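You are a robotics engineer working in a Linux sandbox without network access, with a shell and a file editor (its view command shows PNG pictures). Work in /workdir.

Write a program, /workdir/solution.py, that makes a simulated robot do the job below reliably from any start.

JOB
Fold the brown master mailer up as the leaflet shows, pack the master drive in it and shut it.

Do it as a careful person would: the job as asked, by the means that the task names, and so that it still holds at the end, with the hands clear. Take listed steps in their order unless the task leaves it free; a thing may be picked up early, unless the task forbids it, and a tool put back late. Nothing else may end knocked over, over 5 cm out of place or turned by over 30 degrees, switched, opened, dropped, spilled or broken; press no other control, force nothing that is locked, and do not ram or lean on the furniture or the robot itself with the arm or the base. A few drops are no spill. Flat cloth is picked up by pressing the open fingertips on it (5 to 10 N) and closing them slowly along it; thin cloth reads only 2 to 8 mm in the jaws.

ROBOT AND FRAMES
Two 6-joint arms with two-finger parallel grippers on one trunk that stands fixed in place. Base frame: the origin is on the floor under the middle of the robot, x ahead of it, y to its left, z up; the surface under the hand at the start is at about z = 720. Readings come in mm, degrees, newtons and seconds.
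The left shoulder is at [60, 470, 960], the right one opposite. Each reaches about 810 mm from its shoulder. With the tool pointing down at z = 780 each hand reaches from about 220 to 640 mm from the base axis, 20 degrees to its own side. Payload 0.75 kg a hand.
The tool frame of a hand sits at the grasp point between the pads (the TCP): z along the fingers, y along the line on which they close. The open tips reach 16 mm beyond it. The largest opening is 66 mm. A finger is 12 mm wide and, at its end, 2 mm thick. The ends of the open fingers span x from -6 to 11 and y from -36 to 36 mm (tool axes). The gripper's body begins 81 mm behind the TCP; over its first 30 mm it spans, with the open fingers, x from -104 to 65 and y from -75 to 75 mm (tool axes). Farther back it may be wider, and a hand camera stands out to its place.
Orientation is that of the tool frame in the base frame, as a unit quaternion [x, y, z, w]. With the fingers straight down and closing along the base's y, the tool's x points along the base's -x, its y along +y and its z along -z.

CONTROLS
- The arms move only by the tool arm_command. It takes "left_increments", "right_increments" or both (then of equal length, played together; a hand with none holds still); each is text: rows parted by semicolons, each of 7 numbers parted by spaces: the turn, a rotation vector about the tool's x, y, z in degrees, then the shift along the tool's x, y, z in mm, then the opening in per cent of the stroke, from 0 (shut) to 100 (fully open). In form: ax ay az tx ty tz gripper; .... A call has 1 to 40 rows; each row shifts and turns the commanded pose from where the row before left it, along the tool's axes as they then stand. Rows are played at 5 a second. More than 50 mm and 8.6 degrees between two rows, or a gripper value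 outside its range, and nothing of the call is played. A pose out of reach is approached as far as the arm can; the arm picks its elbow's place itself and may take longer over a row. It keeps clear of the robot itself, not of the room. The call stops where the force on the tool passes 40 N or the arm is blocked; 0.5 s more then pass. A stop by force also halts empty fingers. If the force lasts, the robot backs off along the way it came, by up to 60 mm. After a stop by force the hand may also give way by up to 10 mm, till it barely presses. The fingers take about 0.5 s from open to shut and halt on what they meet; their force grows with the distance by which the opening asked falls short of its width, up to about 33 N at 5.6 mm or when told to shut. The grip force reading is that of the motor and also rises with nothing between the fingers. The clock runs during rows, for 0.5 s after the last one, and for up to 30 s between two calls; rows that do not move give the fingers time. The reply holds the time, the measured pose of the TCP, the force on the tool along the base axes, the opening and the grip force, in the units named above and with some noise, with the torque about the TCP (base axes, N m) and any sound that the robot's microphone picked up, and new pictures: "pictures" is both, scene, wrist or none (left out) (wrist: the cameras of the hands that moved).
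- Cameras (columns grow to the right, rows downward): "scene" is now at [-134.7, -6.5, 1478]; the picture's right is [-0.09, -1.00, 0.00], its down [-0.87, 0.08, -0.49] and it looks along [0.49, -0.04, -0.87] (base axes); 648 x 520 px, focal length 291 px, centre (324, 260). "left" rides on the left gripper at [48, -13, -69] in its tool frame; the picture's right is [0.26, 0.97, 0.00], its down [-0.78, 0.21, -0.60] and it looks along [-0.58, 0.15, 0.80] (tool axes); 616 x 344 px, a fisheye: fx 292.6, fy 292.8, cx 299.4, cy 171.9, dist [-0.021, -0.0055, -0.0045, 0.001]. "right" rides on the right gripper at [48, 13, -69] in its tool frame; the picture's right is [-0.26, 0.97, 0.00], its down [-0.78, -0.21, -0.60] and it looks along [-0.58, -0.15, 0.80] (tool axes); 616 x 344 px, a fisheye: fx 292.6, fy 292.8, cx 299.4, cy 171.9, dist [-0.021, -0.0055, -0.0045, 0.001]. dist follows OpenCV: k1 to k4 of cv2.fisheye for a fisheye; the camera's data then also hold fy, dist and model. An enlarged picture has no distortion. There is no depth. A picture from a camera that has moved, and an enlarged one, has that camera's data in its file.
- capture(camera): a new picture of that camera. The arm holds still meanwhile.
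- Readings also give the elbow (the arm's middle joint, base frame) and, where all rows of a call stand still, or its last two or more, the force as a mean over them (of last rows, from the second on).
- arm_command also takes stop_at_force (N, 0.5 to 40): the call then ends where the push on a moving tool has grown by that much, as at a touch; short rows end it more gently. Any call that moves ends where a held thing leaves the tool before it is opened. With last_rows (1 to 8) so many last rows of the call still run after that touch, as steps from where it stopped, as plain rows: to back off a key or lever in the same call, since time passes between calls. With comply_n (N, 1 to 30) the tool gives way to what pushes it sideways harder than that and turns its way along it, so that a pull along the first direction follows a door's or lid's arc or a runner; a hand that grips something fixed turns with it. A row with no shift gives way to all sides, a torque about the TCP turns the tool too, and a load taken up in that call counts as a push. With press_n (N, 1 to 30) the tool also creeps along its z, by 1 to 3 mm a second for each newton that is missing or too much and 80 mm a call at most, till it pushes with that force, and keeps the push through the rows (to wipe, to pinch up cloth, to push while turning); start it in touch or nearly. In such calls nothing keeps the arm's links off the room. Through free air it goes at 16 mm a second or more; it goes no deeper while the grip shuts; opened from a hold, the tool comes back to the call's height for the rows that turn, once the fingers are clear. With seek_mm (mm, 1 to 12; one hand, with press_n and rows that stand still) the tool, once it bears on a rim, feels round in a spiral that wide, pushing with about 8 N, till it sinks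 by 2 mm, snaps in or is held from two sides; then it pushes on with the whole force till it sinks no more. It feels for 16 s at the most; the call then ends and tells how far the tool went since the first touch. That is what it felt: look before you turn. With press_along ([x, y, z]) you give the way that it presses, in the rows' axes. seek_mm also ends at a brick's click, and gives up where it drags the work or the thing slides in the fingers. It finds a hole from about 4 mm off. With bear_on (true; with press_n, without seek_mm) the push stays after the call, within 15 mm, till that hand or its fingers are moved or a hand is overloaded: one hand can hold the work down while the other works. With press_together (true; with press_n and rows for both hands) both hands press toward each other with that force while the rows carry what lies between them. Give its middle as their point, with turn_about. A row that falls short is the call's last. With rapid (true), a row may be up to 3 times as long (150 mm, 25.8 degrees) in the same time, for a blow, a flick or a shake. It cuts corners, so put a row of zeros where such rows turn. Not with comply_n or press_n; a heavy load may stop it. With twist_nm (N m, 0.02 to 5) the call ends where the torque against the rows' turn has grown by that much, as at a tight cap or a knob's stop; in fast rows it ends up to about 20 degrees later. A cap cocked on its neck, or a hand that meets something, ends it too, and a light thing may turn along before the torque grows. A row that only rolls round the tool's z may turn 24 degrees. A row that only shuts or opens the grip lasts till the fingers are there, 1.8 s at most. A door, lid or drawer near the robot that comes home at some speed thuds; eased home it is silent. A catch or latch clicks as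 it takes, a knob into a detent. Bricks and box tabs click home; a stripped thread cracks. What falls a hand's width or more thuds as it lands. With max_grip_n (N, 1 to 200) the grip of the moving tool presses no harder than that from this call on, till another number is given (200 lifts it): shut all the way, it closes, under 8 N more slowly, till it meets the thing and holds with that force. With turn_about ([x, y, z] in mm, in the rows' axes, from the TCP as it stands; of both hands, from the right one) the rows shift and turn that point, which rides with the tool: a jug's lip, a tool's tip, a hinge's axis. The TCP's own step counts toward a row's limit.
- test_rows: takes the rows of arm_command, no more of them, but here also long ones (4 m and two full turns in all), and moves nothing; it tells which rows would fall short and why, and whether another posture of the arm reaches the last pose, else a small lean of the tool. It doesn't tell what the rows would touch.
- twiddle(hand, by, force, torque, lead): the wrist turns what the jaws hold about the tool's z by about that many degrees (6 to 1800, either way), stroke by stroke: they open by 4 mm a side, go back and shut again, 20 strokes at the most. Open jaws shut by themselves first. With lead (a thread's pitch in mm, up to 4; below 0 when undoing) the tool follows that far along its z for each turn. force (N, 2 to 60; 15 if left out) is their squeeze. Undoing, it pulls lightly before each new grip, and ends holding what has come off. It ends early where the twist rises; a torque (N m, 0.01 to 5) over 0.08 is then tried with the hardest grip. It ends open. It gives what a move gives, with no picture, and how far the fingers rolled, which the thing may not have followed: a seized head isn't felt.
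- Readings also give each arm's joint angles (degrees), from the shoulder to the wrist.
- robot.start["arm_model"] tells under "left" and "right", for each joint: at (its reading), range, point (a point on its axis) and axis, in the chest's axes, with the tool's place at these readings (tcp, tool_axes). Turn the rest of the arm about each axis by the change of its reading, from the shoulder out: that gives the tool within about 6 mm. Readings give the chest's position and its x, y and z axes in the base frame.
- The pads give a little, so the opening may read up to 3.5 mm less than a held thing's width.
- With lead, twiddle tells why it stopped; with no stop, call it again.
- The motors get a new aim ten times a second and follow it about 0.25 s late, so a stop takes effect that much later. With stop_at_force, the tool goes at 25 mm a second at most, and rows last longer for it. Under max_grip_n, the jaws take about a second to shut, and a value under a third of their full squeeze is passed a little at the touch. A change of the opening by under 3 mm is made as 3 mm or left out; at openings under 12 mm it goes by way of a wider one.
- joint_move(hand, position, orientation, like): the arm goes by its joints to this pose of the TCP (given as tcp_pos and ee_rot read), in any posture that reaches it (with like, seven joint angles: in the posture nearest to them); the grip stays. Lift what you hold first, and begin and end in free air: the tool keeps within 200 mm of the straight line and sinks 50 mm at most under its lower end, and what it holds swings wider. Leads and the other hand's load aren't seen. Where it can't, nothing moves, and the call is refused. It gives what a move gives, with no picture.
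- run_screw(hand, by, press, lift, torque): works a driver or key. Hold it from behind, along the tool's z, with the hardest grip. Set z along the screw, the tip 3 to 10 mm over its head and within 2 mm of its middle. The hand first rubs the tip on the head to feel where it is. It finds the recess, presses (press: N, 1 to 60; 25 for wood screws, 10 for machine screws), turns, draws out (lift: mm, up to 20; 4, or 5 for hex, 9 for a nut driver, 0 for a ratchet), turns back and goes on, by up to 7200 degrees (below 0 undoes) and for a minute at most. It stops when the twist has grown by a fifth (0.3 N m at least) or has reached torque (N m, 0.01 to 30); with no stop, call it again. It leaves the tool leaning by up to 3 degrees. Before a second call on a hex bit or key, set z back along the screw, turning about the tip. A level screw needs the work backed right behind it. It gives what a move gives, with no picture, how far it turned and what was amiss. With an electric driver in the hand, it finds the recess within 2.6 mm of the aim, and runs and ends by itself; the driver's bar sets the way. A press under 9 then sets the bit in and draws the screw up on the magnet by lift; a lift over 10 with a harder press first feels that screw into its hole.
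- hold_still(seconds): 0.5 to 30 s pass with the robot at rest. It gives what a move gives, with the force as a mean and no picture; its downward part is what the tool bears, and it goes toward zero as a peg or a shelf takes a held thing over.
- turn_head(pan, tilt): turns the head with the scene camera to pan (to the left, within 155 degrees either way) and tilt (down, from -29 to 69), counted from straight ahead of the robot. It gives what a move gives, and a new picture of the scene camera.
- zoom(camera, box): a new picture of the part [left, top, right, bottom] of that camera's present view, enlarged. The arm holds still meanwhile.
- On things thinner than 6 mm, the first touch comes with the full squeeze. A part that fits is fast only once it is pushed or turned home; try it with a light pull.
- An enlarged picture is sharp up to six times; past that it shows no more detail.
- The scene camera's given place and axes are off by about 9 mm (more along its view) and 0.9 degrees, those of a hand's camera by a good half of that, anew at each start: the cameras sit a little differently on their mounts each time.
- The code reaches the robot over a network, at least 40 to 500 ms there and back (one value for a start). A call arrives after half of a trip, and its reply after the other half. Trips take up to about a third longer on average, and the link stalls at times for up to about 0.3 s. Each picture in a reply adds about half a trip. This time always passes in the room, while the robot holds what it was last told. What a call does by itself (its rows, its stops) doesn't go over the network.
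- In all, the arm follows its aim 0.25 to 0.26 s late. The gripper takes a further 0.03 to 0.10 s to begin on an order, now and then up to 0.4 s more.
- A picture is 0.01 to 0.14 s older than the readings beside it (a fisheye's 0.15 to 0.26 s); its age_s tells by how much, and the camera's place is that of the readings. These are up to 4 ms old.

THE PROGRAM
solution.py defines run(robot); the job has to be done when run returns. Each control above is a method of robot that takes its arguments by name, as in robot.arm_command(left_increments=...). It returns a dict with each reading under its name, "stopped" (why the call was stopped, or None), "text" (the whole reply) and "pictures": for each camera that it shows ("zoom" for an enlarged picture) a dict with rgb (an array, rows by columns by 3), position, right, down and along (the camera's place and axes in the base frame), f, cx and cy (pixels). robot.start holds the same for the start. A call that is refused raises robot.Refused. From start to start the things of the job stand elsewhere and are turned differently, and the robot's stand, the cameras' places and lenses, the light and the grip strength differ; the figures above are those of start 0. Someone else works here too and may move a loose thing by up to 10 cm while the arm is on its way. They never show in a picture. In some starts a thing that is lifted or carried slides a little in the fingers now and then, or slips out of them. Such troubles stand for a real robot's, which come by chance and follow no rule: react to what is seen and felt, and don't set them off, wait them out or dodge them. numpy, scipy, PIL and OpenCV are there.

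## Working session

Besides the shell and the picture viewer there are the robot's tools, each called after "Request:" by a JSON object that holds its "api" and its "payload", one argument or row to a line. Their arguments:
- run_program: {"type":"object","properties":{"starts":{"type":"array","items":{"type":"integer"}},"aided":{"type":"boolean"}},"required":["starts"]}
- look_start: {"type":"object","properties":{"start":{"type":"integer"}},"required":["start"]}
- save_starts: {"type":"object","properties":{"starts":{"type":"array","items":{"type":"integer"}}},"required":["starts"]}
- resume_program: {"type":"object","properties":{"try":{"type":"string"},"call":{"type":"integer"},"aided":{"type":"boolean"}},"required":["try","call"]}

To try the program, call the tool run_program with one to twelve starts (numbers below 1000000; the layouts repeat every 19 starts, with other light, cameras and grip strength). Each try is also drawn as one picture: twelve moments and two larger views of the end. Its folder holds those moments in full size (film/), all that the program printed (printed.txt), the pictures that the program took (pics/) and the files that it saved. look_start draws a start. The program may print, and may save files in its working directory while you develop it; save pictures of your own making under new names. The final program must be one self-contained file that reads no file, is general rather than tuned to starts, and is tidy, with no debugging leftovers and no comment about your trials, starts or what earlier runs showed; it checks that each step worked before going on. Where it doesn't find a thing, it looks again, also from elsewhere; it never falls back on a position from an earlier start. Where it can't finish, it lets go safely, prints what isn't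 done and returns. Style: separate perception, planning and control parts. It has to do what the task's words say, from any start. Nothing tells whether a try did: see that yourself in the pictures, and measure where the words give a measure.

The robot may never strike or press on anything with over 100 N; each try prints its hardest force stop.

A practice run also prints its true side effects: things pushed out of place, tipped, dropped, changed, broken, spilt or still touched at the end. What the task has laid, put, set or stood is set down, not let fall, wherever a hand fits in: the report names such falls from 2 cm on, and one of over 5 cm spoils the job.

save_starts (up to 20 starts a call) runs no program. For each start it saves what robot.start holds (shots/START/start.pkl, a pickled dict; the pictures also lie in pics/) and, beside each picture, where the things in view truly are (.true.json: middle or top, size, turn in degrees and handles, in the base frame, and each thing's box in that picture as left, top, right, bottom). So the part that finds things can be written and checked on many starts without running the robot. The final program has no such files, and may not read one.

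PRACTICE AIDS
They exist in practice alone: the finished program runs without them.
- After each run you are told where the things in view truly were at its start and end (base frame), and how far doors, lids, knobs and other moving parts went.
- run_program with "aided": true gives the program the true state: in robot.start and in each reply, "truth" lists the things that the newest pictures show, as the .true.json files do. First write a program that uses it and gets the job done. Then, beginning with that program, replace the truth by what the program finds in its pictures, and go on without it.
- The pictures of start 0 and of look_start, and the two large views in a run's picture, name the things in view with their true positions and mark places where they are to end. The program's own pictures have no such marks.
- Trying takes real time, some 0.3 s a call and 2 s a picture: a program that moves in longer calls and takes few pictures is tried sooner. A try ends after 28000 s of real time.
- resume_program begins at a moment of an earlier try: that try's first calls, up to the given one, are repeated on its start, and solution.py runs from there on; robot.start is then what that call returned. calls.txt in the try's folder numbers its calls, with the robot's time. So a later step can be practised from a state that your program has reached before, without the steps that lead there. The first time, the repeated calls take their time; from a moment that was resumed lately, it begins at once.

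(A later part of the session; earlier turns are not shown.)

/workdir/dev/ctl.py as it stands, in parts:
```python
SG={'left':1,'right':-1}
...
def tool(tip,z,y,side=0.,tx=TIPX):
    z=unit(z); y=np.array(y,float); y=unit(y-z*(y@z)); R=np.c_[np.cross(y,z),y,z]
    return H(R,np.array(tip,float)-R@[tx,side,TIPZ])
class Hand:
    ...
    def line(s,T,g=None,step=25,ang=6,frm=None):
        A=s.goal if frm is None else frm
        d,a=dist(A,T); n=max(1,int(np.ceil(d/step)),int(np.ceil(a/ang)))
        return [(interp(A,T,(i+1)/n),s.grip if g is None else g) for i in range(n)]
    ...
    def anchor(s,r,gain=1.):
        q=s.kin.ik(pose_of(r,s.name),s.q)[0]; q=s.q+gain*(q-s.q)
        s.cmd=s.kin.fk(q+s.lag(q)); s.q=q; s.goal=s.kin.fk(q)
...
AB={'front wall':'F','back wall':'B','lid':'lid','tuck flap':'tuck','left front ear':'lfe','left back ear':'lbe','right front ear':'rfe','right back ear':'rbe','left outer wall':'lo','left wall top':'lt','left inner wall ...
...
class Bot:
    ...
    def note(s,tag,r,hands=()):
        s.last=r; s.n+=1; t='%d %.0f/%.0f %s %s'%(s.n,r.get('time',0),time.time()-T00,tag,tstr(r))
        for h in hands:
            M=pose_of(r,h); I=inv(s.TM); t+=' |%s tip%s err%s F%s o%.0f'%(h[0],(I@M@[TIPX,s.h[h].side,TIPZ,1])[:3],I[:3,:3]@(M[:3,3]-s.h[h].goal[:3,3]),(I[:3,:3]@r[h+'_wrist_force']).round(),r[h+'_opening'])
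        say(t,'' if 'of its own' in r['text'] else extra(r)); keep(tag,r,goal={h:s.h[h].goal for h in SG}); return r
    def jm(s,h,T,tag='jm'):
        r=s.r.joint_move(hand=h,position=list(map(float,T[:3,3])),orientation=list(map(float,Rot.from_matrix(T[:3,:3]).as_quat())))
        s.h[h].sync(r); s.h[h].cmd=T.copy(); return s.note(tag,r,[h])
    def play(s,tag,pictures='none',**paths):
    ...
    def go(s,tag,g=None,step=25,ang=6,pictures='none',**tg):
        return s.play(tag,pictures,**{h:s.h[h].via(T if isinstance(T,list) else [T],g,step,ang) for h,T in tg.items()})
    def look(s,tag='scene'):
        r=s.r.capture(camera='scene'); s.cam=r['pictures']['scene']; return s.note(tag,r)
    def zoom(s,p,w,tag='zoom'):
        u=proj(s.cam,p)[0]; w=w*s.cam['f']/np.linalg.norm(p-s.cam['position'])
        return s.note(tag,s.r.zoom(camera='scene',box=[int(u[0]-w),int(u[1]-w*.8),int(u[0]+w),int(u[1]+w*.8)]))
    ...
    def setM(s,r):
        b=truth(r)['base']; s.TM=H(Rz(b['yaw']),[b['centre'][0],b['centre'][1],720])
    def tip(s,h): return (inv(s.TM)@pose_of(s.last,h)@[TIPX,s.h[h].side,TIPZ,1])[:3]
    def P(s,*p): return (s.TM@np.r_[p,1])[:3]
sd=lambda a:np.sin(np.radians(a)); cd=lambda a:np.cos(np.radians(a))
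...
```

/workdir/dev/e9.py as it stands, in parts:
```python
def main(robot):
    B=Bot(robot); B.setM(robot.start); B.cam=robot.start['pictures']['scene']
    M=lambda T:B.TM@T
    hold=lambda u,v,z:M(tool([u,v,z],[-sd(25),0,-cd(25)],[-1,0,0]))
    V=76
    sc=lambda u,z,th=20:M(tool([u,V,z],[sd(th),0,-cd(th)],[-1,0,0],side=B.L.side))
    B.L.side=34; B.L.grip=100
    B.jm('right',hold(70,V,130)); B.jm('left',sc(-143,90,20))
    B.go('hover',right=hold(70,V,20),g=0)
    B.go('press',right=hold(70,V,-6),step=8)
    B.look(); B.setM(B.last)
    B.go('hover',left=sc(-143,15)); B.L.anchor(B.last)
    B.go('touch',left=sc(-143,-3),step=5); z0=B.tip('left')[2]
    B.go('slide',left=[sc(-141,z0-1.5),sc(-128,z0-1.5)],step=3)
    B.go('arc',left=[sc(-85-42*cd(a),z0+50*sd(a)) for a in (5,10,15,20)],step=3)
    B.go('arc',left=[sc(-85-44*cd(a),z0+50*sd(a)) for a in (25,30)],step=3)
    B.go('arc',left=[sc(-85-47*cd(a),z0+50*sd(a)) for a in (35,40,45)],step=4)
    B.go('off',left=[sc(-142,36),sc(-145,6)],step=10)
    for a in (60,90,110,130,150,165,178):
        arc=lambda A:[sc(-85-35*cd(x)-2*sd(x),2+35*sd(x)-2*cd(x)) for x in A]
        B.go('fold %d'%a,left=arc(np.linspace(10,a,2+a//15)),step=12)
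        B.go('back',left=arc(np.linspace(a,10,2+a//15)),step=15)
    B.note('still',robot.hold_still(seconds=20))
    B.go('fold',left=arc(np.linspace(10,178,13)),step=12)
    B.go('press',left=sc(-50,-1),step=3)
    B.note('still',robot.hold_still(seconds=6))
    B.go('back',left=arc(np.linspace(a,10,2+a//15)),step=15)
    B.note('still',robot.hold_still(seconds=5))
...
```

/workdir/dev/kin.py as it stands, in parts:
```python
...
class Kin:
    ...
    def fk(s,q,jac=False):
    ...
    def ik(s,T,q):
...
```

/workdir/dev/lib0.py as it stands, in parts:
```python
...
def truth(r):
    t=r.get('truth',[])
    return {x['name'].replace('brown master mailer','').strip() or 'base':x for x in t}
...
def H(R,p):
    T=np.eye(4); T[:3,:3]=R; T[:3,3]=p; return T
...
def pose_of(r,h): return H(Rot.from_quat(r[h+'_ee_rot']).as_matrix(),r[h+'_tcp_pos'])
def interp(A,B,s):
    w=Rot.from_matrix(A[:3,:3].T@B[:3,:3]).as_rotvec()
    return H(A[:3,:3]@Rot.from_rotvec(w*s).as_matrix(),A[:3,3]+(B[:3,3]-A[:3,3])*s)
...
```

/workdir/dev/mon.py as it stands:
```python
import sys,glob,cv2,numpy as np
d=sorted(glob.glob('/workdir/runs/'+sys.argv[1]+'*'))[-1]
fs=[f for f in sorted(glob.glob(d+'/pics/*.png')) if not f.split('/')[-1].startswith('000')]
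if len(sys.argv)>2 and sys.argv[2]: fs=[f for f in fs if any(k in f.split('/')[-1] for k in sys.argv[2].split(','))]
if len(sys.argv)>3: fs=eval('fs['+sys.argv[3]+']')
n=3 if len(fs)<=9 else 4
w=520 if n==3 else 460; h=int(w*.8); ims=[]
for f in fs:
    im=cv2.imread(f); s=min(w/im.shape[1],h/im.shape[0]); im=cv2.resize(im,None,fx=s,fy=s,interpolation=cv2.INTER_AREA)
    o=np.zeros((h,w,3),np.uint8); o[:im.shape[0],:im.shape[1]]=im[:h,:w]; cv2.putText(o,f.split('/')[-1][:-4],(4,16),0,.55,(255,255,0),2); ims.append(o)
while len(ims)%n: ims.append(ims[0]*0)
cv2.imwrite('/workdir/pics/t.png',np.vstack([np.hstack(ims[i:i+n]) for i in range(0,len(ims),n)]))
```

```bash
cd /workdir && python3 - <<'E'
s=open('dev/e9.py').read()
s=s[:s.index("    for a in (60,90")]+'''    arc=lambda A,k=1:[sc(-85-35*cd(x)-2*k*sd(x),2+35*sd(x)-2*k*cd(x)) for x in A]
    for a,t in ((120,0),(120,0),(120,5),(120,10),(120,25)):
        B.go('fold %d'%a,left=arc(np.linspace(10,a,2+a//20)),step=15)
        if t: B.note('still',robot.hold_still(seconds=t))
        B.go('back',left=arc(np.linspace(a,30,2+a//20)),step=15)
    B.go('over',left=[sc(-125,70),sc(-60,70),sc(-60,30)],step=25)
    for a in (60,40,20,5):
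        B.go('unfold %d'%a,left=arc(np.linspace(120,a,8),-3),step=15)
        B.go('back',left=arc(np.linspace(a,120,8),-3),step=15)
    B.note('still',robot.hold_still(seconds=10))
    B.go('over',left=[sc(-60,70),sc(-150,70),sc(-145,6)],step=25)
    for a in (90,178):
        B.go('fold %d'%a,left=arc(np.linspace(10,a,2+a//20)),step=15)
        B.go('back',left=arc(np.linspace(a,10,2+a//20)),step=15)
RESUME=('010',10)
'''
open('dev/e10.py','w').write(s)
E
cat dev/lib0.py dev/kin.py dev/ctl.py dev/e10.py > solution.py
```

```text
(no output)
```

Request:
{"api": "resume_program", "payload": {
  "try": "010_start14",
  "call": 10,
  "aided": true
}}

```text
start 14: the program ran to its end; ended at 137 s after 30 calls; force stops 0; side effects: master box back is still touched; picture: runs/012_start14/film.png
truly, at the start (base frame, mm): brown master mailer middle [320.0, -19.0, 721.0], turned -83.0 degrees; master drive middle [306.0, -287.0, 730.0], turned -85.0 degrees; brown master mailer inside top [324.0, -19.0, 723.0], turned -83.0 degrees; brown master mailer right inner wall middle [340.0, -192.0, 721.0], turned to 0.0 degrees (shut 90.0, open 0.0); brown master mailer right wall top middle [337.0, -163.0, 721.0], turned to 0.0 degrees (shut 90.0, open 0.0); brown master mailer right outer wall middle [333.0, -133.0, 721.0], turned to -0.0 degrees (shut 90.0, open 0.0); brown master mailer right front ear middle [252.0, -137.0, 721.0], turned to -0.0 degrees (shut 90.0, open 0.0); microphone grille middle [270.0, -445.0, 753.0], turned -90.0 degrees; brown master mailer left outer wall middle [307.0, 95.0, 721.0], turned to -0.0 degrees (shut 90.0, open 0.0); brown master mailer right back ear middle [414.0, -118.0, 721.0], turned to 0.0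 degrees (shut 90.0, open 0.0); brown master mailer left front ear middle [226.0, 80.0, 721.0], turned to -0.0 degrees (shut 90.0, open 0.0); brown master mailer front wall middle [238.0, -29.0, 721.0], turned to 0.0 degrees (shut 90.0, open 0.0); microphone sleeve middle [450.0, -445.0, 768.0], turned -90.0 degrees; brown master mailer left wall top middle [303.0, 125.0, 721.0], turned to 0.0 degrees (shut 90.0, open 0.0); microphone capsule middle [360.0, -445.0, 745.0], turned -90.0 degrees; brown master mailer left inner wall middle [300.0, 154.0, 721.0], turned to 0.0 degrees (shut 90.0, open 0.0)
truly, at the end (base frame, mm): brown master mailer middle [328.0, -11.0, 722.0], turned -85.0 degrees; master drive middle [306.0, -287.0, 730.0], turned -85.0 degrees; brown master mailer inside top [332.0, -11.0, 723.0], turned -85.0 degrees; brown master mailer left back ear middle [402.0, 81.0, 746.0], turned to 89.5 degrees (shut 90.0, open 0.0); brown master mailer right back ear middle [419.0, -113.0, 722.0], turned to 0.1 degrees (shut 90.0, open 0.0); brown master mailer back wall middle [411.0, -4.0, 721.0], turned to 0.0 degrees (shut 90.0, open 0.0); brown master mailer left outer wall middle [318.0, 103.0, 722.0], turned to 0.1 degrees (shut 90.0, open 0.0); brown master mailer right lid wing middle [502.0, -92.0, 722.0], turned to 0.1 degrees (shut 90.0, open 0.0); brown master mailer right outer wall middle [339.0, -126.0, 722.0], turned to 0.0 degrees (shut 90.0, open 0.0); brown master mailer left wall top middle [315.0, 133.0, 722.0], turned to -0.0 degrees (shut 90.0, open 0.0); brown master mailer left lid wing middle [485.0, 99.0, 722.0], turned to 0.2 degrees (shut 90.0, open 0.0); brown master mailer right wall top middle [341.0, -156.0, 722.0],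 turned to -0.0 degrees (shut 90.0, open 0.0); brown master mailer left inner wall middle [313.0, 162.0, 722.0], turned to -0.0 degrees (shut 90.0, open 0.0); brown master mailer lid middle [492.0, 3.0, 721.0], turned to 0.0 degrees (shut 90.0, open 0.0); brown master mailer right inner wall middle [344.0, -185.0, 722.0], turned to -0.0 degrees (shut 90.0, open 0.0); brown master mailer left front ear middle [237.0, 90.0, 722.0], turned to -0.0 degrees (shut 90.0, open 0.0)
truly, parts that move: brown master mailer right inner wall turns from 90 (shut) to 0 (open) degrees: 0 at the start, 0 to 0 on the way, -0 at the end; brown master mailer right wall top turns from 90 (shut) to 0 (open) degrees: 0 at the start, 0 to 0 on the way, -0 at the end; brown master mailer right outer wall turns from 90 (shut) to 0 (open) degrees: -0 at the start, -0 to -0 on the way, 0 at the end; brown master mailer right front ear turns from 90 (shut) to 0 (open) degrees: -0 at the start, -0 to -0 on the way, -0 at the end; brown master mailer left outer wall turns from 90 (shut) to 0 (open) degrees: -0 at the start, -0 to 0.2 on the way, 0.1 at the end; brown master mailer right back ear turns from 90 (shut) to 0 (open) degrees: 0 at the start, 0 to 0.1 on the way, 0.1 at the end; brown master mailer left front ear turns from 90 (shut) to 0 (open) degrees: -0 at the start, -0 to -0 on the way, -0 at the end; brown master mailer front wall turns from 90 (shut) to 0 (open) degrees: 0 at the start, 0 to 0 on the way, -0 at the end
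```

```bash
cd /workdir && cut -c1-120 runs/012*/out.txt | tail -n +11
```

```text
11 19/7 arc [327, -13, 722] y-85 t0 lbe=12 |l tip[-118.2   74.8   37.9] err[ 0.2 -1.2  3.2] F[ 0.  0. -2.] o66 
12 22/12 off [327, -13, 722] y-85 t0 lbe=12 |l tip[-144.7   71.6    7.4] err[ 0.3 -4.4  1.4] F[ 0. -0.  2.] o66 
13 24/20 fold 120 [327, -13, 722] y-85 t0 lbe=118 |l tip[-69.1  75.9  35. ] err[ 0.4 -0.   1.4] F[-4. -2.  1.] o66 
14 27/25 back [327, -13, 722] y-85 t0 lbe=60 |l tip[-114.6   72.3   18.6] err[ 1.8 -3.6  0.8] F[ 0. -0.  1.] o66 
15 29/30 fold 120 [328, -13, 722] y-85 t0 lbe=116 |l tip[-70.6  75.4  36.2] err[-1.1 -0.5  2.6] F[-3. -2.  1.] o66 
16 32/36 back [328, -12, 722] y-85 t0 lbe=62 |l tip[-115.    72.7   19.9] err[ 1.3 -3.1  2.1] F[1. 1. 1.] o66 
17 34/41 fold 120 [328, -12, 722] y-85 t0 lbe=116 |l tip[-70.8  76.6  34.6] err[-1.5  0.6  1.2] F[-4. -3.  1.] o66 
18 40/50 still [328, -12, 722] y-85 t0 lbe=118 
19 43/56 back [328, -12, 722] y-85 t0 lbe=68 |l tip[-116.3   71.8   20.4] err[-0.  -4.2  2.7] F[-0.  0.  2.] o66 
20 45/61 fold 120 [328, -12, 722] y-85 t0 lbe=118 |l tip[-70.1  75.7  34.9] err[-0.8 -0.3  1.5] F[-4. -2.  1.] o66 
21 56/84 still [328, -12, 722] y-85 t0 lbe=119 
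22 59/91 back [328, -12, 722] y-85 t0 lbe=70 |l tip[-114.9   76.2   19.4] err[1.5 0.5 1.6] F[-0.  0.  1.] o66 
23 61/97 fold 120 [328, -12, 722] y-85 t0 lbe=118 |l tip[-69.7  76.1  35.4] err[-0.3 -0.1  2. ] F[-4. -2.  1.] o66 
24 87/141 still [328, -12, 722] y-85 t0 lbe=121 
25 90/150 back [328, -12, 722] y-85 t0 lbe=71 |l tip[-115.2   74.6   20.5] err[ 1.  -1.3  2.8] F[ 0. -0.  2.] o66 
26 92/156 over [328, -12, 722] y-85 t0 lbe=71 |l tip[-62.3  71.9  29.9] err[-2.1 -3.9 -0.3] F[ 0. -0.  2.] o66 
27 95/164 unfold 60 [328, -12, 722] y-85 t0 lbe=63 |l tip[-96.3  73.6  36.8] err[ 0.9 -2.4  1.6] F[ 3.  3. -2.] o66 
28 97/170 back [328, -12, 722] y-85 t0 lbe=63 |l tip[-61.6  75.3  30.1] err[ 0.8 -0.7  0.7] F[-3. -2.  1.] o66 
29 100/177 unfold 40 [328, -12, 722] y-85 t0 lbe=51 |l tip[-105.7   73.9   31.2] err[ 2.1 -2.3  2.2] F[ 3.  2. -2.] o66 
30 102/183 back [328, -12, 722] y-85 t0 lbe=57 |l tip[-62.3  76.3  30.9] err[0.1 0.1 1.5] F[-4. -3.  2.] o66 
31 105/188 unfold 20 [328, -12, 722] y-85 t0 lbe=33 |l tip[-112.9   72.6   21.6] err[ 2.9 -3.6  2. ] F[0. 1. 2.] o66 
32 107/197 back [328, -12, 722] y-85 t0 lbe=55 |l tip[-60.5  76.1  31. ] err[ 1.9 -0.1  1.6] F[-3. -2.  1.] o66 
33 110/203 unfold 5 [328, -12, 722] y-85 t0 lbe=16 |l tip[-118.3   73.4   11.8] err[ 1.1 -2.5  0.7] F[1. 0. 1.] o66 
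34 113/209 back [328, -12, 722] y-85 t0 lbe=38 |l tip[-61.1  74.4  31.2] err[ 1.2 -1.8  1.9] F[-3. -2.  1.] o66 
35 124/227 still [328, -12, 722] y-85 t0 lbe=38 
36 126/233 over [328, -11, 722] y-85 t0 lbe=38 |l tip[-142.7   75.5    8.3] err[ 2.3 -0.7  2.3] F[-2. -1.  1.] o66 
37 129/238 fold 90 [328, -11, 722] y-85 t0 lbe=92 |l tip[-87.3  76.4  37.6] err[-0.2  0.2  0.5] F[-4. -2.  1.] o66 
38 131/243 back [328, -11, 722] y-85 t0 lbe=52 |l tip[-119.7   73.3    7.2] err[ 0.2 -2.8  1. ] F[0. 0. 1.] o66 
39 134/249 fold 178 [328, -11, 722] y-85 t0 lbe=171 |l tip[-49.4  74.5   7.6] err[ 0.7 -1.5  2.3] F[-4. -3.  2.] o66 
40 137/255 back [328, -11, 722] y-85 t0 lbe=90 |l tip[-120.9   72.7    8.4] err[-1.  -3.2  2.2] F[0. 0. 1.] o66 
```

```bash
cd /workdir && cat > dev/geo.py <<'E'
MID=1.5
def _mir(P): return [(-u,v) for u,v in P][::-1]
def _sym(P): return list(P)+_mir(P)
# name: parent, point on hinge, outward direction, outline
PAN={'base':(None,None,None,_sym([(88.3,-56.5),(88.3,56.5)])),
 'F':('base',(0,-56.5),(0,-1),_sym([(0.1,-99),(5,-100.5),(8.6,-104),(10.2,-109.5),(84.8,-109.5),(84.8,-56.5)])),
 'B':('base',(0,56.5),(0,1),_sym([(84.8,56.5),(84.8,109.6)])),
 'lid':('B',(0,109.6),(0,1),_sym([(77,109.6),(77,219.2)])),
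 'tuck':('lid',(0,219.2),(0,1),_sym([(71.5,219.2),(71.5,245),(69,254),(62,262),(52,266)]))}
for _s,_k in ((1,'r'),(-1,'l')):
    _m=(lambda P:P) if _s>0 else _mir
    _e=[(84.8,59.6),(132,59.6),(135.6,63),(135.6,91.5),(111,105.8),(84.8,107.5)]
    PAN[_k+'be']=('B',(84.8*_s,0),(_s,0),_m(_e))
    PAN[_k+'fe']=('F',(84.8*_s,0),(_s,0),_m([(u,-v) for u,v in _e][::-1]))
    PAN[_k+'o']=('base',(88.3*_s,0),(_s,0),_m([(88.3,-58),(141.2,-58),(141.2,58),(88.3,58)]))
    PAN[_k+'t']=(_k+'o',(141.2*_s,0),(_s,0),_m([(141.2,-54.5),(148.1,-54.5),(148.1,54.5),(141.2,54.5)]))
    PAN[_k+'i']=(_k+'t',(148.1*_s,0),(_s,0),_m([(148.1,-54.5),(197,-51.3),(197,-41),(200,-39),(200,-21),(197,-19),(197,19),(200,21),(200,39),(197,41),(197,51.3),(148.1,54.5)]))
    PAN[_k+'w']=('lid',(77*_s,0),(_s,0),_m([(77,113),(88,114.5),(101,128),(111,142.5),(119.5,158.5),(119.5,198),(77,213)]))
def PT(name,ang):
    par,p,o,_=PAN[name]
    if par is None: return np.eye(4)
    R=Rot.from_rotvec(np.radians(ang.get(name,0))*np.array([o[1],-o[0],0.])).as_matrix(); c=np.array([p[0],p[1],MID])
    return PT(par,ang)@H(R,c-R@c)
def ap(T,P): return np.asarray(P,float)@T[:3,:3].T+T[:3,3]
def angles(r): T=truth(r); return {v:T[k]['now'] for k,v in AB.items() if k in T}
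E
cat > dev/e11.py <<'E'
def main(robot):
    B=Bot(robot); B.setM(robot.start); B.cam=robot.start['pictures']['scene']
    M=lambda T:B.TM@T
    hold=lambda u,v,z,th=42:M(tool([u,v,z],[-sd(th),0,-cd(th)],[0,-1,0]))
    V=178
    sc=lambda u,z,th=20:M(tool([u,V,z],[sd(th),0,-cd(th)],[-1,0,0],side=B.L.side))
    B.L.side=34; B.L.grip=100
    B.jm('right',hold(62,-18,130)); B.jm('left',sc(-127,90,20))
    B.go('hover',right=hold(62,-18,20),g=0)
    B.go('press',right=hold(62,-18,-5),step=8)
    B.look(); B.setM(B.last)
    B.go('hover',left=sc(-127,15)); B.L.anchor(B.last)
    B.go('touch',left=sc(-127,-3),step=5); z0=B.tip('left')[2]
    B.go('slide',left=[sc(-125,z0-1.5),sc(-113,z0-1.5)],step=3)
    B.go('arc',left=[sc(-77-35*cd(a),z0+43*sd(a)) for a in (5,10,15,20,25,30)],step=3)
    B.go('arc',left=[sc(-77-35*cd(a),z0+43*sd(a)) for a in (35,40,45)],step=3)
    B.go('off',left=[sc(-128,34),sc(-135,12,50)],step=10)
    B.look(); B.setM(B.last)
    B.go('under',left=[sc(-130,3,55),sc(-100,3,55)],step=8)
    B.zoom(B.P(-100,V,20),120)
    G=tool([-90,V,MID],[1,0,0],[0,0,-1])
    def wing(b,l,w): return M(PT('lw',dict(B=b,lid=l,lw=w))@G)
    A=B.L.goal; W=wing(2,4,36); B.L.side=0
    B.play('pinch',left=[(interp(A,W,s),100*(1-s)) for s in np.linspace(.125,1,8)]+[(W,0)]*3)
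    B.zoom(B.P(-100,V,20),120)
    for st in ((15,0,30),(40,0,10),(70,-10,0),(100,-30,0),(130,-50,0),(155,-70,0),(168,-82,0)):
        r=B.go('fold %s'%(st,),left=wing(*st),step=10,ang=5)
        if r['stopped']: break
    B.zoom(B.P(0,0,60),180)
    B.note('still',robot.hold_still(seconds=5))
    for st in ((130,-62,0),(95,-40,0)):
        r=B.go('back %s'%(st,),left=wing(*st),step=10,ang=5)
    B.go('open',left=B.L.goal,g=100)
    B.go('out',left=B.L.goal@H(np.eye(3),[0,0,-60]))
    B.zoom(B.P(0,50,60),180)
E
cat dev/lib0.py dev/kin.py dev/ctl.py dev/geo.py dev/e11.py > solution.py
```

```text
(no output)
```

Request:
{"api": "run_program", "payload": {
  "starts": [14],
  "aided": true
}}

```text
start 14: the program ran to its end; ended at 55 s after 30 calls; force stops 0; side effects: master box is still touched; picture: runs/013_start14/film.png
truly, at the start (base frame, mm): brown master mailer middle [320.0, -19.0, 721.0], turned -83.0 degrees; master drive middle [306.0, -287.0, 730.0], turned -85.0 degrees; brown master mailer inside top [324.0, -19.0, 723.0], turned -83.0 degrees; brown master mailer right inner wall middle [340.0, -192.0, 721.0], turned to 0.0 degrees (shut 90.0, open 0.0); brown master mailer right wall top middle [337.0, -163.0, 721.0], turned to 0.0 degrees (shut 90.0, open 0.0); brown master mailer right outer wall middle [333.0, -133.0, 721.0], turned to -0.0 degrees (shut 90.0, open 0.0); brown master mailer right front ear middle [252.0, -137.0, 721.0], turned to -0.0 degrees (shut 90.0, open 0.0); microphone grille middle [270.0, -445.0, 753.0], turned -90.0 degrees; brown master mailer left outer wall middle [307.0, 95.0, 721.0], turned to -0.0 degrees (shut 90.0, open 0.0); brown master mailer right back ear middle [414.0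, -118.0, 721.0], turned to 0.0 degrees (shut 90.0, open 0.0); brown master mailer left front ear middle [226.0, 80.0, 721.0], turned to -0.0 degrees (shut 90.0, open 0.0); brown master mailer front wall middle [238.0, -29.0, 721.0], turned to 0.0 degrees (shut 90.0, open 0.0); microphone sleeve middle [450.0, -445.0, 768.0], turned -90.0 degrees; brown master mailer left wall top middle [303.0, 125.0, 721.0], turned to 0.0 degrees (shut 90.0, open 0.0); microphone capsule middle [360.0, -445.0, 745.0], turned -90.0 degrees; brown master mailer left inner wall middle [300.0, 154.0, 721.0], turned to 0.0 degrees (shut 90.0, open 0.0)
truly, at the end (base frame, mm): brown master mailer middle [325.0, -11.0, 721.0], turned -84.0 degrees; master drive middle [306.0, -287.0, 730.0], turned -85.0 degrees; brown master mailer inside top [329.0, -11.0, 723.0], turned -84.0 degrees; brown master mailer right outer wall middle [337.0, -126.0, 722.0], turned to 0.0 degrees (shut 90.0, open 0.0); brown master mailer right front ear middle [255.0, -129.0, 722.0], turned to 0.0 degrees (shut 90.0, open 0.0); brown master mailer right wall top middle [340.0, -155.0, 722.0], turned to -0.0 degrees (shut 90.0, open 0.0); brown master mailer front wall middle [242.0, -20.0, 722.0], turned to 0.1 degrees (shut 90.0, open 0.0); brown master mailer right back ear middle [418.0, -111.0, 722.0], turned to 0.0 degrees (shut 90.0, open 0.0); brown master mailer right inner wall middle [344.0, -185.0, 722.0], turned to -0.0 degrees (shut 90.0, open 0.0); brown master mailer back wall middle [407.0, -2.0, 722.0], turned to 0.0 degrees (shut 90.0, open 0.0); brown master mailer left back ear middle [394.0, 107.0, 722.0], turned to 0.1 degrees (shut 90.0, open 0.0); brown master mailer left lid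 wing middle [479.0, 102.0, 722.0], turned to -0.0 degrees (shut 90.0, open 0.0); brown master mailer left inner wall middle [305.0, 162.0, 722.0], turned to -0.0 degrees (shut 90.0, open 0.0); brown master mailer left wall top middle [309.0, 133.0, 722.0], turned to -0.0 degrees (shut 90.0, open 0.0); brown master mailer left outer wall middle [312.0, 103.0, 722.0], turned to 0.1 degrees (shut 90.0, open 0.0); brown master mailer right lid wing middle [500.0, -89.0, 722.0], turned to 0.0 degrees (shut 90.0, open 0.0)
truly, parts that move: brown master mailer right inner wall turns from 90 (shut) to 0 (open) degrees: 0 at the start, 0 to 0 on the way, -0 at the end; brown master mailer right wall top turns from 90 (shut) to 0 (open) degrees: 0 at the start, 0 to 0 on the way, -0 at the end; brown master mailer right outer wall turns from 90 (shut) to 0 (open) degrees: -0 at the start, -0 to -0 on the way, 0 at the end; brown master mailer right front ear turns from 90 (shut) to 0 (open) degrees: -0 at the start, -0 to -0 on the way, 0 at the end; brown master mailer left outer wall turns from 90 (shut) to 0 (open) degrees: -0 at the start, -0 to 0.2 on the way, 0.1 at the end; brown master mailer right back ear turns from 90 (shut) to 0 (open) degrees: 0 at the start, 0 to 0 on the way, 0 at the end; brown master mailer left front ear turns from 90 (shut) to 0 (open) degrees: -0 at the start, -0 to -0 on the way, -0 at the end; brown master mailer front wall turns from 90 (shut) to 0 (open) degrees: 0 at the start, 0 to 0.2 on the way, 0.1 at the end
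```

```bash
cd /workdir && cut -c1-220 runs/013*/out.txt; python3 dev/mon.py 013 zoom
```

```text
1 3/3 jm [320, -19, 721] y-83 t0 |r tip[ 63.5 -18.6 128.1] err[0. 0. 0.] F[-1. -0.  2.] o66 
2 5/5 jm [320, -19, 721] y-83 t0 |l tip[-130.2  177.2   86. ] err[0. 0. 0.] F[-1.  1.  1.] o66 
3 7/7 hover [320, -19, 721] y-83 t0 |r tip[ 60.9 -16.7  19.9] err[-1.1  1.2 -0.1] F[ 1. -2.  2.] o0 
4 8/10 press [323, -14, 721] y-83 t0 |r tip[ 56.5 -13.7   5.3] err[-5.2  4.1 10.1] F[ 8. -6. 19.] o0 
5 0/12 scene [323, -13, 721] y-83 t0 
6 11/16 hover [323, -13, 721] y-83 t0 |l tip[-129.1  177.2   10.8] err[-1.8 -0.7 -4.6] F[-1. -1.  2.] o66 
7 12/19 touch [323, -13, 721] y-83 t0 |l tip[-125.8  177.9   -1.5] err[ 1.  -0.   1.7] F[-1.  0.  2.] o66 
8 14/22 slide [324, -13, 721] y-84 t0 |l tip[-113.8  181.5    1.4] err[-1.   3.4  4.5] F[-4. -4.  3.] o66 
9 17/29 arc [324, -13, 721] y-84 t0 |l tip[-105.7  181.1   25.1] err[1.2 2.9 5.5] F[ 1.  1. -3.] o66 
10 20/32 arc [324, -13, 721] y-84 t0 |l tip[-100.7  179.4   34.7] err[0.7 1.2 6.1] F[-1.  1. -3.] o66 
11 22/37 off [324, -12, 721] y-84 t0 |l tip[-133.1  179.2   14.2] err[1.6 1.2 2.3] F[0. 0. 1.] o66 
12 0/39 scene [324, -12, 721] y-84 t0 
13 25/43 under [324, -12, 721] y-84 t0 |l tip[-98.2 178.2   5.9] err[1.3 0.  3. ] F[-2. -3.  2.] o66 
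14 0/44 zoom [324, -12, 721] y-84 t0 
15 29/50 pinch [324, -12, 721] y-84 t0 |l tip[-84.6 180.2  24. ] err[2.8 3.3 5.7] F[ 1.  3. -2.] o0 
16 0/52 zoom [324, -12, 721] y-84 t0 
17 31/56 fold (15, 0, 30) [324, -12, 721] y-84 t0 |l tip[-87.1 172.9  42.7] err[1.1 0.6 3.4] F[ 0.  3. -4.] o0 
18 33/60 fold (40, 0, 10) [324, -12, 721] y-84 t0 |l tip[-88.5 149.   84.5] err[1.3 0.8 3. ] F[-0.  1.  2.] o0 
19 35/64 fold (70, -10, 0) [324, -12, 721] y-84 t0 |l tip[-89.8 108.5 113.6] err[ 0.2 -0.4  2.9] F[ 1.  2. -4.] o0 
20 37/67 fold (100, -30, 0) [324, -12, 721] y-84 t0 |l tip[-89.4  72.  119.5] err[0.6 1.3 1.3] F[ 1.  2. -4.] o0 
21 38/70 fold (130, -50, 0) [324, -12, 721] y-84 t0 |l tip[-86.3  36.2 112.7] err[3.7 1.9 2.9] F[1. 1. 1.] o0 
22 40/73 fold (155, -70, 0) [324, -12, 721] y-84 t0 |l tip[-87.8  15.9  95.7] err[2.2 1.4 3.5] F[1. 0. 1.] o0 
23 41/75 fold (168, -82, 0) [324, -12, 721] y-84 t0 |l tip[-89.5  10.4  82.9] err[0.5 0.9 2. ] F[-1. -0.  3.] o0 
24 0/77 zoom [324, -12, 721] y-84 t0 
25 48/86 still [324, -12, 721] y-84 t0 
26 50/90 back (130, -62, 0) [325, -12, 721] y-84 t0 |l tip[-89.3  46.6 106.7] err[ 0.7 -1.3  1. ] F[-1. -1. -2.] o0 
27 51/94 back (95, -40, 0) [325, -11, 721] y-84 t0 |l tip[-88.5  90.7 111.9] err[ 1.5 -0.4  1.4] F[-1. -1.  2.] o0 
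28 53/97 open [325, -11, 721] y-84 t0 |l tip[-88.8  90.8 111.3] err[ 1.2 -0.3  0.8] F[-0. -1.  2.] o66 
29 54/100 out [325, -11, 721] y-84 t0 |l tip[-150.3   90.7  113.1] err[-0.4 -0.4  2.5] F[ 2.  2. -3.] o66 
30 0/101 zoom [325, -11, 721] y-84 t0 
```

```bash
cd /workdir && python3 - <<'E'
s=open('dev/e11.py').read()
s=s.replace("B.go('hover',left=sc(-127,15)); B.L.anchor(B.last)","B.go('hover',left=sc(-125,15))")
s=s.replace("B.go('touch',left=sc(-127,-3),step=5)","B.go('touch',left=sc(-125,-7),step=5)")
s=s.replace("[sc(-125,z0-1.5),sc(-113,z0-1.5)]","[sc(-123,z0-3),sc(-112,z0-3)]")
s=s.replace("    B.go('off'","    if angles(B.last)['lw']<5: return\n    B.go('off'")
open('dev/e11.py','w').write(s)
E
cat dev/lib0.py dev/kin.py dev/ctl.py dev/geo.py dev/e11.py > solution.py
```

```text
(no output)
```

Request:
{"api": "run_program", "payload": {
  "starts": [14],
  "aided": true
}}

```text
start 14: the program ran to its end; ended at 20 s after 10 calls; force stops 0; side effects: master box is still touched; picture: runs/014_start14/film.png
truly, at the start (base frame, mm): brown master mailer middle [320.0, -19.0, 721.0], turned -83.0 degrees; master drive middle [306.0, -287.0, 730.0], turned -85.0 degrees; brown master mailer inside top [324.0, -19.0, 723.0], turned -83.0 degrees; brown master mailer right inner wall middle [340.0, -192.0, 721.0], turned to 0.0 degrees (shut 90.0, open 0.0); brown master mailer right wall top middle [337.0, -163.0, 721.0], turned to 0.0 degrees (shut 90.0, open 0.0); brown master mailer right outer wall middle [333.0, -133.0, 721.0], turned to -0.0 degrees (shut 90.0, open 0.0); brown master mailer right front ear middle [252.0, -137.0, 721.0], turned to -0.0 degrees (shut 90.0, open 0.0); microphone grille middle [270.0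, -445.0, 753.0], turned -90.0 degrees; brown master mailer left outer wall middle [307.0, 95.0, 721.0], turned to -0.0 degrees (shut 90.0, open 0.0); brown master mailer right back ear middle [414.0, -118.0, 721.0], turned to 0.0 degrees (shut 90.0, open 0.0); brown master mailer left front ear middle [226.0, 80.0, 721.0], turned to -0.0 degrees (shut 90.0, open 0.0); brown master mailer front wall middle [238.0, -29.0, 721.0], turned to 0.0 degrees (shut 90.0, open 0.0); microphone sleeve middle [450.0, -445.0, 768.0], turned -90.0 degrees; brown master mailer left wall top middle [303.0, 125.0, 721.0], turned to 0.0 degrees (shut 90.0, open 0.0); microphone capsule middle [360.0, -445.0, 745.0], turned -90.0 degrees; brown master mailer left inner wall middle [300.0, 154.0, 721.0], turned to 0.0 degrees (shut 90.0, open 0.0)
truly, at the end (base frame, mm): brown master mailer middle [326.0, -13.0, 721.0], turned -85.0 degrees; master drive middle [306.0, -287.0, 730.0], turned -85.0 degrees; brown master mailer inside top [330.0, -12.0, 723.0], turned -85.0 degrees; brown master mailer right outer wall middle [336.0, -127.0, 722.0], turned to 0.0 degrees (shut 90.0, open 0.0); brown master mailer left lid wing middle [483.0, 97.0, 722.0], turned to 0.7 degrees (shut 90.0, open 0.0); brown master mailer right front ear middle [254.0, -129.0, 722.0], turned to 0.0 degrees (shut 90.0, open 0.0); brown master mailer right wall top middle [338.0, -157.0, 722.0], turned to -0.0 degrees (shut 90.0, open 0.0); brown master mailer front wall middle [244.0, -20.0, 722.0], turned to 0.2 degrees (shut 90.0, open 0.0); brown master mailer lid middle [490.0, 1.0, 722.0], turned to -0.0 degrees (shut 90.0, open 0.0); brown master mailer right back ear middle [417.0, -115.0, 722.0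], turned to 0.0 degrees (shut 90.0, open 0.0); brown master mailer right inner wall middle [341.0, -186.0, 722.0], turned to -0.0 degrees (shut 90.0, open 0.0); brown master mailer left back ear middle [398.0, 104.0, 722.0], turned to 0.0 degrees (shut 90.0, open 0.0); brown master mailer tuck flap middle [567.0, 8.0, 722.0], turned to 0.0 degrees (shut 90.0, open 0.0); brown master mailer back wall middle [409.0, -6.0, 722.0], turned to 0.0 degrees (shut 90.0, open 0.0); brown master mailer left outer wall middle [316.0, 102.0, 722.0], turned to 0.1 degrees (shut 90.0, open 0.0); brown master mailer right lid wing middle [499.0, -94.0, 722.0], turned to 0.0 degrees (shut 90.0, open 0.0)
truly, parts that move: brown master mailer right inner wall turns from 90 (shut) to 0 (open) degrees: 0 at the start, 0 to 0 on the way, -0 at the end; brown master mailer right wall top turns from 90 (shut) to 0 (open) degrees: 0 at the start, 0 to 0 on the way, -0 at the end; brown master mailer right outer wall turns from 90 (shut) to 0 (open) degrees: -0 at the start, -0 to -0 on the way, 0 at the end; brown master mailer right front ear turns from 90 (shut) to 0 (open) degrees: -0 at the start, -0 to -0 on the way, 0 at the end; brown master mailer left outer wall turns from 90 (shut) to 0 (open) degrees: -0 at the start, -0 to 0.3 on the way, 0.1 at the end; brown master mailer right back ear turns from 90 (shut) to 0 (open) degrees: 0 at the start, 0 to 0 on the way, 0 at the end; brown master mailer left front ear turns from 90 (shut) to 0 (open) degrees: -0 at the start, -0 to -0 on the way, -0 at the end; brown master mailer front wall turns from 90 (shut) to 0 (open) degrees: 0 at the start, 0 to 0.2 on the way, 0.2 at the end
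```

```bash
cd /workdir && cut -c1-220 runs/014*/out.txt | tail -n +6; python3 dev/mon.py 014 zoom
```

```text
6 11/19 hover [323, -13, 721] y-83 t0 |l tip[-127.5  176.9    9.9] err[-2.4 -0.8 -5.3] F[-2. -3.  1.] o66 
7 13/24 touch [323, -13, 721] y-83 t0 |l tip[-124.6  181.2   -1.4] err[0.2 3.6 5.7] F[-8. -7. 13.] o66 
8 15/29 slide [326, -13, 721] y-85 t0 |l tip[-116.5  185.2   -1.4] err[-4.6  7.2  3. ] F[-7. -4.  6.] o66 
9 18/37 arc [326, -13, 721] y-85 t0 lw=0.7 |l tip[-107.8  179.    20.2] err[-0.4  1.1  0. ] F[ 1.  0. -2.] o66 
10 20/43 arc [326, -13, 721] y-85 t0 lw=0.7 |l tip[-102.4  178.    29.9] err[-0.5  0.1  0.8] F[ 0.  0. -1.] o66 Traceback (most recent call last):
  File "/workdir/dev/mon.py", line 12, in <module>
    cv2.imwrite('/workdir/pics/t.png',np.vstack([np.hstack(ims[i:i+n]) for i in range(0,len(ims),n)]))
                                      ~~~~~~~~~^^^^^^^^^^^^^^^^^^^^^^^^^^^^^^^^^^^^^^^^^^^^^^^^^^^^^^
    return _nx.concatenate(arrs, 0, dtype=dtype, casting=casting)
           ~~~~~~~~~~~~~~~^^^^^^^^^^^^^^^^^^^^^^^^^^^^^^^^^^^^^^^
ValueError: need at least one array to concatenate
```

```bash
cd /workdir && python3 - <<'E'
s=open('dev/e11.py').read()
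s=s.replace("B.jm('right',hold(62,-18,130))","B.jm('right',hold(40,172,130,30))").replace("B.go('hover',right=hold(62,-18,20),g=0)","B.go('hover',right=hold(40,172,20,30),g=0)").replace("B.go('press',right=hold(62,-18,-5),step=8)","B.go('press',right=hold(40,172,-8,30),step=8)")
s=s.replace("    B.look(); B.setM(B.last)\n    B.go('under'","    B.go('hover',right=[hold(40,172,25,30),hold(62,-18,20)])\n    B.go('press',right=hold(62,-18,-5),step=8)\n    B.look(); B.setM(B.last)\n    B.go('under'")
open('dev/e11.py','w').write(s)
E
cat dev/lib0.py dev/kin.py dev/ctl.py dev/geo.py dev/e11.py > solution.py
```

```text
(no output)
```

Request:
{"api": "run_program", "payload": {
  "starts": [14],
  "aided": true
}}

```text
start 14: the program ran to its end; ended at 20 s after 10 calls; force stops 0; side effects: master box lid is still touched; picture: runs/015_start14/film.png
truly, at the start (base frame, mm): brown master mailer middle [320.0, -19.0, 721.0], turned -83.0 degrees; master drive middle [306.0, -287.0, 730.0], turned -85.0 degrees; brown master mailer inside top [324.0, -19.0, 723.0], turned -83.0 degrees; brown master mailer right inner wall middle [340.0, -192.0, 721.0], turned to 0.0 degrees (shut 90.0, open 0.0); brown master mailer right wall top middle [337.0, -163.0, 721.0], turned to 0.0 degrees (shut 90.0, open 0.0); brown master mailer right outer wall middle [333.0, -133.0, 721.0], turned to -0.0 degrees (shut 90.0, open 0.0); brown master mailer right front ear middle [252.0, -137.0, 721.0], turned to -0.0 degrees (shut 90.0, open 0.0); microphone grille middle [270.0, -445.0, 753.0], turned -90.0 degrees; brown master mailer left outer wall middle [307.0, 95.0, 721.0], turned to -0.0 degrees (shut 90.0, open 0.0); brown master mailer right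 back ear middle [414.0, -118.0, 721.0], turned to 0.0 degrees (shut 90.0, open 0.0); brown master mailer left front ear middle [226.0, 80.0, 721.0], turned to -0.0 degrees (shut 90.0, open 0.0); brown master mailer front wall middle [238.0, -29.0, 721.0], turned to 0.0 degrees (shut 90.0, open 0.0); microphone sleeve middle [450.0, -445.0, 768.0], turned -90.0 degrees; brown master mailer left wall top middle [303.0, 125.0, 721.0], turned to 0.0 degrees (shut 90.0, open 0.0); microphone capsule middle [360.0, -445.0, 745.0], turned -90.0 degrees; brown master mailer left inner wall middle [300.0, 154.0, 721.0], turned to 0.0 degrees (shut 90.0, open 0.0)
truly, at the end (base frame, mm): brown master mailer middle [327.0, -13.0, 722.0], turned -84.0 degrees; master drive middle [306.0, -287.0, 730.0], turned -85.0 degrees; brown master mailer inside top [331.0, -13.0, 723.0], turned -84.0 degrees; brown master mailer lid middle [490.0, 4.0, 721.0], turned to 0.0 degrees (shut 90.0, open 0.0); brown master mailer right lid wing middle [501.0, -92.0, 721.0], turned to 0.1 degrees (shut 90.0, open 0.0); brown master mailer left lid wing middle [481.0, 100.0, 722.0], turned to 1.1 degrees (shut 90.0, open 0.0); brown master mailer tuck flap middle [568.0, 12.0, 721.0], turned to 0.1 degrees (shut 90.0, open 0.0); brown master mailer back wall middle [409.0, -5.0, 721.0], turned to -0.0 degrees (shut 90.0, open 0.0); brown master mailer right back ear middle [419.0, -114.0, 722.0], turned to 0.1 degrees (shut 90.0, open 0.0); brown master mailer left back ear middle [397.0, 104.0, 722.0], turned to 0.0 degrees (shut 90.0, open 0.0); brown master mailer right outer wall middle [339.0, -128.0, 722.0], turned to 0.0 degrees (shut 90.0, open 0.0); brown master mailer left outer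 wall middle [315.0, 101.0, 722.0], turned to 0.0 degrees (shut 90.0, open 0.0); brown master mailer left wall top middle [312.0, 131.0, 722.0], turned to 0.0 degrees (shut 90.0, open 0.0); brown master mailer right wall top middle [342.0, -157.0, 722.0], turned to -0.0 degrees (shut 90.0, open 0.0); brown master mailer left inner wall middle [309.0, 160.0, 722.0], turned to -0.0 degrees (shut 90.0, open 0.0); brown master mailer right inner wall middle [345.0, -186.0, 722.0], turned to -0.0 degrees (shut 90.0, open 0.0)
truly, parts that move: brown master mailer right inner wall turns from 90 (shut) to 0 (open) degrees: 0 at the start, 0 to 0 on the way, -0 at the end; brown master mailer right wall top turns from 90 (shut) to 0 (open) degrees: 0 at the start, 0 to 0 on the way, -0 at the end; brown master mailer right outer wall turns from 90 (shut) to 0 (open) degrees: -0 at the start, -0 to -0 on the way, 0 at the end; brown master mailer right front ear turns from 90 (shut) to 0 (open) degrees: -0 at the start, -0 to -0 on the way, -0 at the end; brown master mailer left outer wall turns from 90 (shut) to 0 (open) degrees: -0 at the start, -0 to -0 on the way, 0 at the end; brown master mailer right back ear turns from 90 (shut) to 0 (open) degrees: 0 at the start, 0 to 0.1 on the way, 0.1 at the end; brown master mailer left front ear turns from 90 (shut) to 0 (open) degrees: -0 at the start, -0 to -0 on the way, -0 at the end; brown master mailer front wall turns from 90 (shut) to 0 (open) degrees: 0 at the start, 0 to 0 on the way, 0 at the end
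```

```bash
cd /workdir && cut -c1-220 runs/015*/out.txt | tail -n +3; python3 dev/mon.py 015 zoom 2>/dev/null
```

```text
3 6/9 hover [320, -19, 721] y-83 t0 |r tip[ 37.4 172.3  20.4] err[-2.6  0.4  0.3] F[ 2. -4.  2.] o0 
4 8/14 press [324, -16, 722] y-83 t0 |r tip[ 34.4 177.6   6.1] err[-5.3  5.3 13.9] F[ 5. -6. 13.] o0 
5 0/16 scene [324, -15, 722] y-83 t0 
6 10/20 hover [324, -15, 722] y-83 t0 |l tip[-125.   178.8   12.9] err[-0.   1.1 -2.1] F[-2. -3.  1.] o66 
7 12/26 touch [324, -15, 722] y-83 t0 |l tip[-124.   180.1   -1.7] err[0.8 2.7 5.4] F[-9. -9. 14.] o66 
8 14/33 slide [326, -13, 722] y-84 t0 |l tip[-119.8  186.1   -1.5] err[-7.7  8.5  3. ] F[-10.  -6.  10.] o66 
9 18/42 arc [327, -13, 722] y-84 t0 lw=1.1 |l tip[-107.8  180.    20.2] err[-0.5  2.1  0.3] F[ 0.  1. -2.] o66 
10 20/46 arc [327, -13, 722] y-84 t0 lw=1.1 |l tip[-102.2  178.    29.6] err[-0.4  0.1  0.8] F[ 0.  1. -3.] o66 
```

```bash
cd /workdir && cat > dev/an7.py <<'E'
for f in ('lib0','kin','ctl'): exec(open(f'dev/{f}.py').read())
import glob
np.set_printoptions(precision=3)
D=[]
for d in sorted(glob.glob('runs/01*/rec.pkl')):
    L=pickle.load(open(d,'rb')); st=L[0][2]; K={h:Kin(st['arm_model'][h]) for h in SG}; cmd={}
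    for name,kw,r in L[1:]:
        if name=='joint_move': cmd[kw['hand']]=H(Rot.from_quat(kw['orientation']).as_matrix(),kw['position'])
        if name=='arm_command':
            for h in SG:
                if h+'_increments' in kw:
                    for w in kw[h+'_increments'].split(';'):
                        w=np.array(w.split(),float); cmd[h]=cmd[h]@H(Rot.from_rotvec(np.radians(w[:3])).as_matrix(),w[3:6])
        if name in('arm_command','hold_still'):
            for h in cmd:
                k=K[h]; q0=np.radians(np.array(r[h+'_joint angles'])[k.idx])
                q=k.ik(pose_of(r,h),q0)[0]; qc=k.ik(cmd[h],q)[0]; F,J,P=k.fk(q,True)
                tau=-(J[:3].T@r[h+'_wrist_force']/1000+J[3:].T@r[h+'_wrist_torque'])
                D.append((h=='left',*np.degrees(qc-q),*tau,*np.degrees(q)))
D=np.array(D); print(len(D))
im=np.full((600,1200,3),255,np.uint8)
for j in range(6):
    x,y=D[:,1+j],D[:,7+j]; A=np.c_[np.radians(x),np.ones(len(x))]; c=np.linalg.lstsq(A,y,rcond=None)[0]
    print(j,c,'res',np.std(A@c-y),'range',x.min(),x.max(),y.min(),y.max())
    for a,b,l in zip(x,y,D[:,0]): cv2.circle(im,(int(j%3*400+10+380*(a-x.min())/np.ptp(x)),int(j//3*300+290-280*(b-y.min())/np.ptp(y))),2,(255,0,0) if l else (0,0,255),-1)
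cv2.imwrite('pics/t.png',im)
E
python3 dev/an7.py
```

```text
252
0 [58.373  0.143] res 0.3071577736354799 range -0.5194999699621998 2.3026721450750505 -0.8588696656852493 3.366109604184293
1 [174.146   3.406] res 1.594673022859333 range -2.3007871686534647 0.7851279939602277 -1.6751813511830738 7.018147416065089
2 [132.621   1.057] res 0.7540191647410434 range -1.503453549201896 0.7906987353412027 -4.014834350735776 2.587062077842865
3 [17.083 -0.131] res 0.23475438700397938 range -0.9751672676324826 1.0313307910294232 -0.7729936111524475 1.201113784741458
4 [62.8   -0.383] res 0.5965170338059038 range -1.1643620688984924 0.6017881731269646 -2.5036390021178354 0.9538466057185863
5 [ 0.281 -0.005] res 0.0350516103420715 range -1.2564434640707542 0.7505167206875397 -0.16700389406850424 0.07958177293204637
```

View /workdir/pics/t.png

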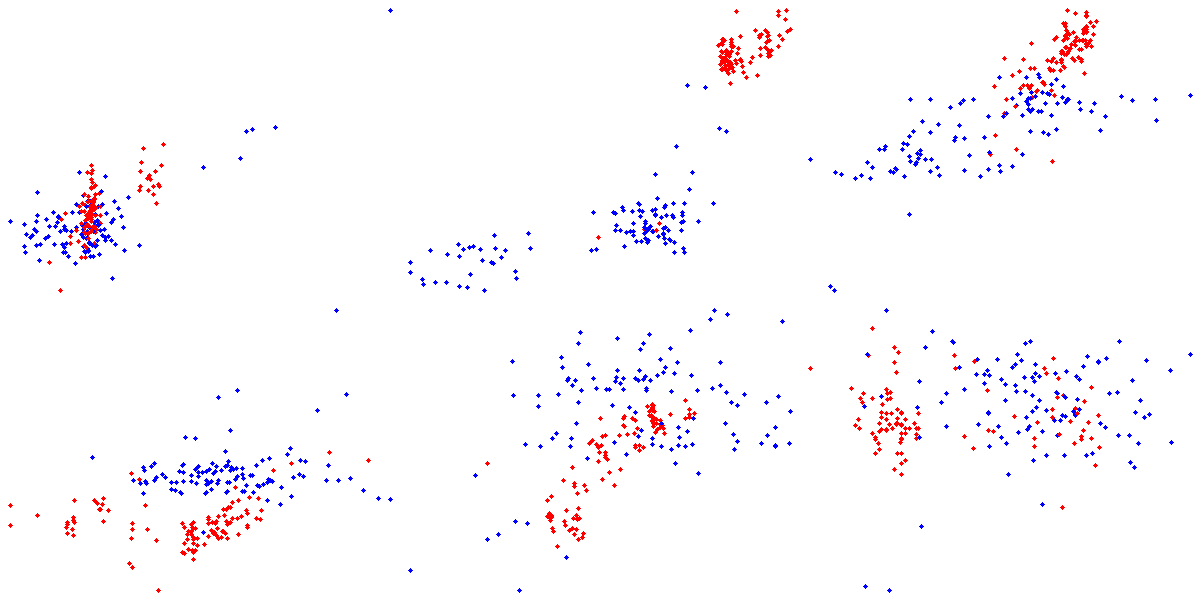

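```bash
cd /workdir && cat > dev/e12.py <<'E'
def main(robot):
    B=Bot(robot)
    for th,p in ((20,[450,250,720]),(40,[330,250,720])):
        T=lambda x,y,z:tool(np.array(p)+[x,y,z],[0,-sd(th),-cd(th)],[0,1,0])
        B.jm('left',T(0,0,80)); B.go('hover',left=T(0,0,12),g=0)
        for d in [(0,0,z) for z in (4,0,-4,-8,-12,-8,-4,0,4,0,-6,-11)]+[(4,0,-11),(8,0,-11),(0,0,-11),(-4,0,-11),(-8,0,-11),(0,0,-11),(0,4,-11),(0,8,-11),(0,0,-11),(0,-4,-11),(0,-8,-11),(8,8,-11),(16,16,-11),(0,0,-11),(-8,-8,-11),(-16,-16,-11),(0,0,-11)]:
            L=B.L.line(T(*d),step=3); r=B.play('%s'%(d,),left=L+[L[-1]]*4)
            if r['stopped']: break
        B.go('up',left=T(0,0,80))
E
cat dev/lib0.py dev/kin.py dev/ctl.py dev/geo.py dev/e12.py > solution.py
```

```text
(no output)
```

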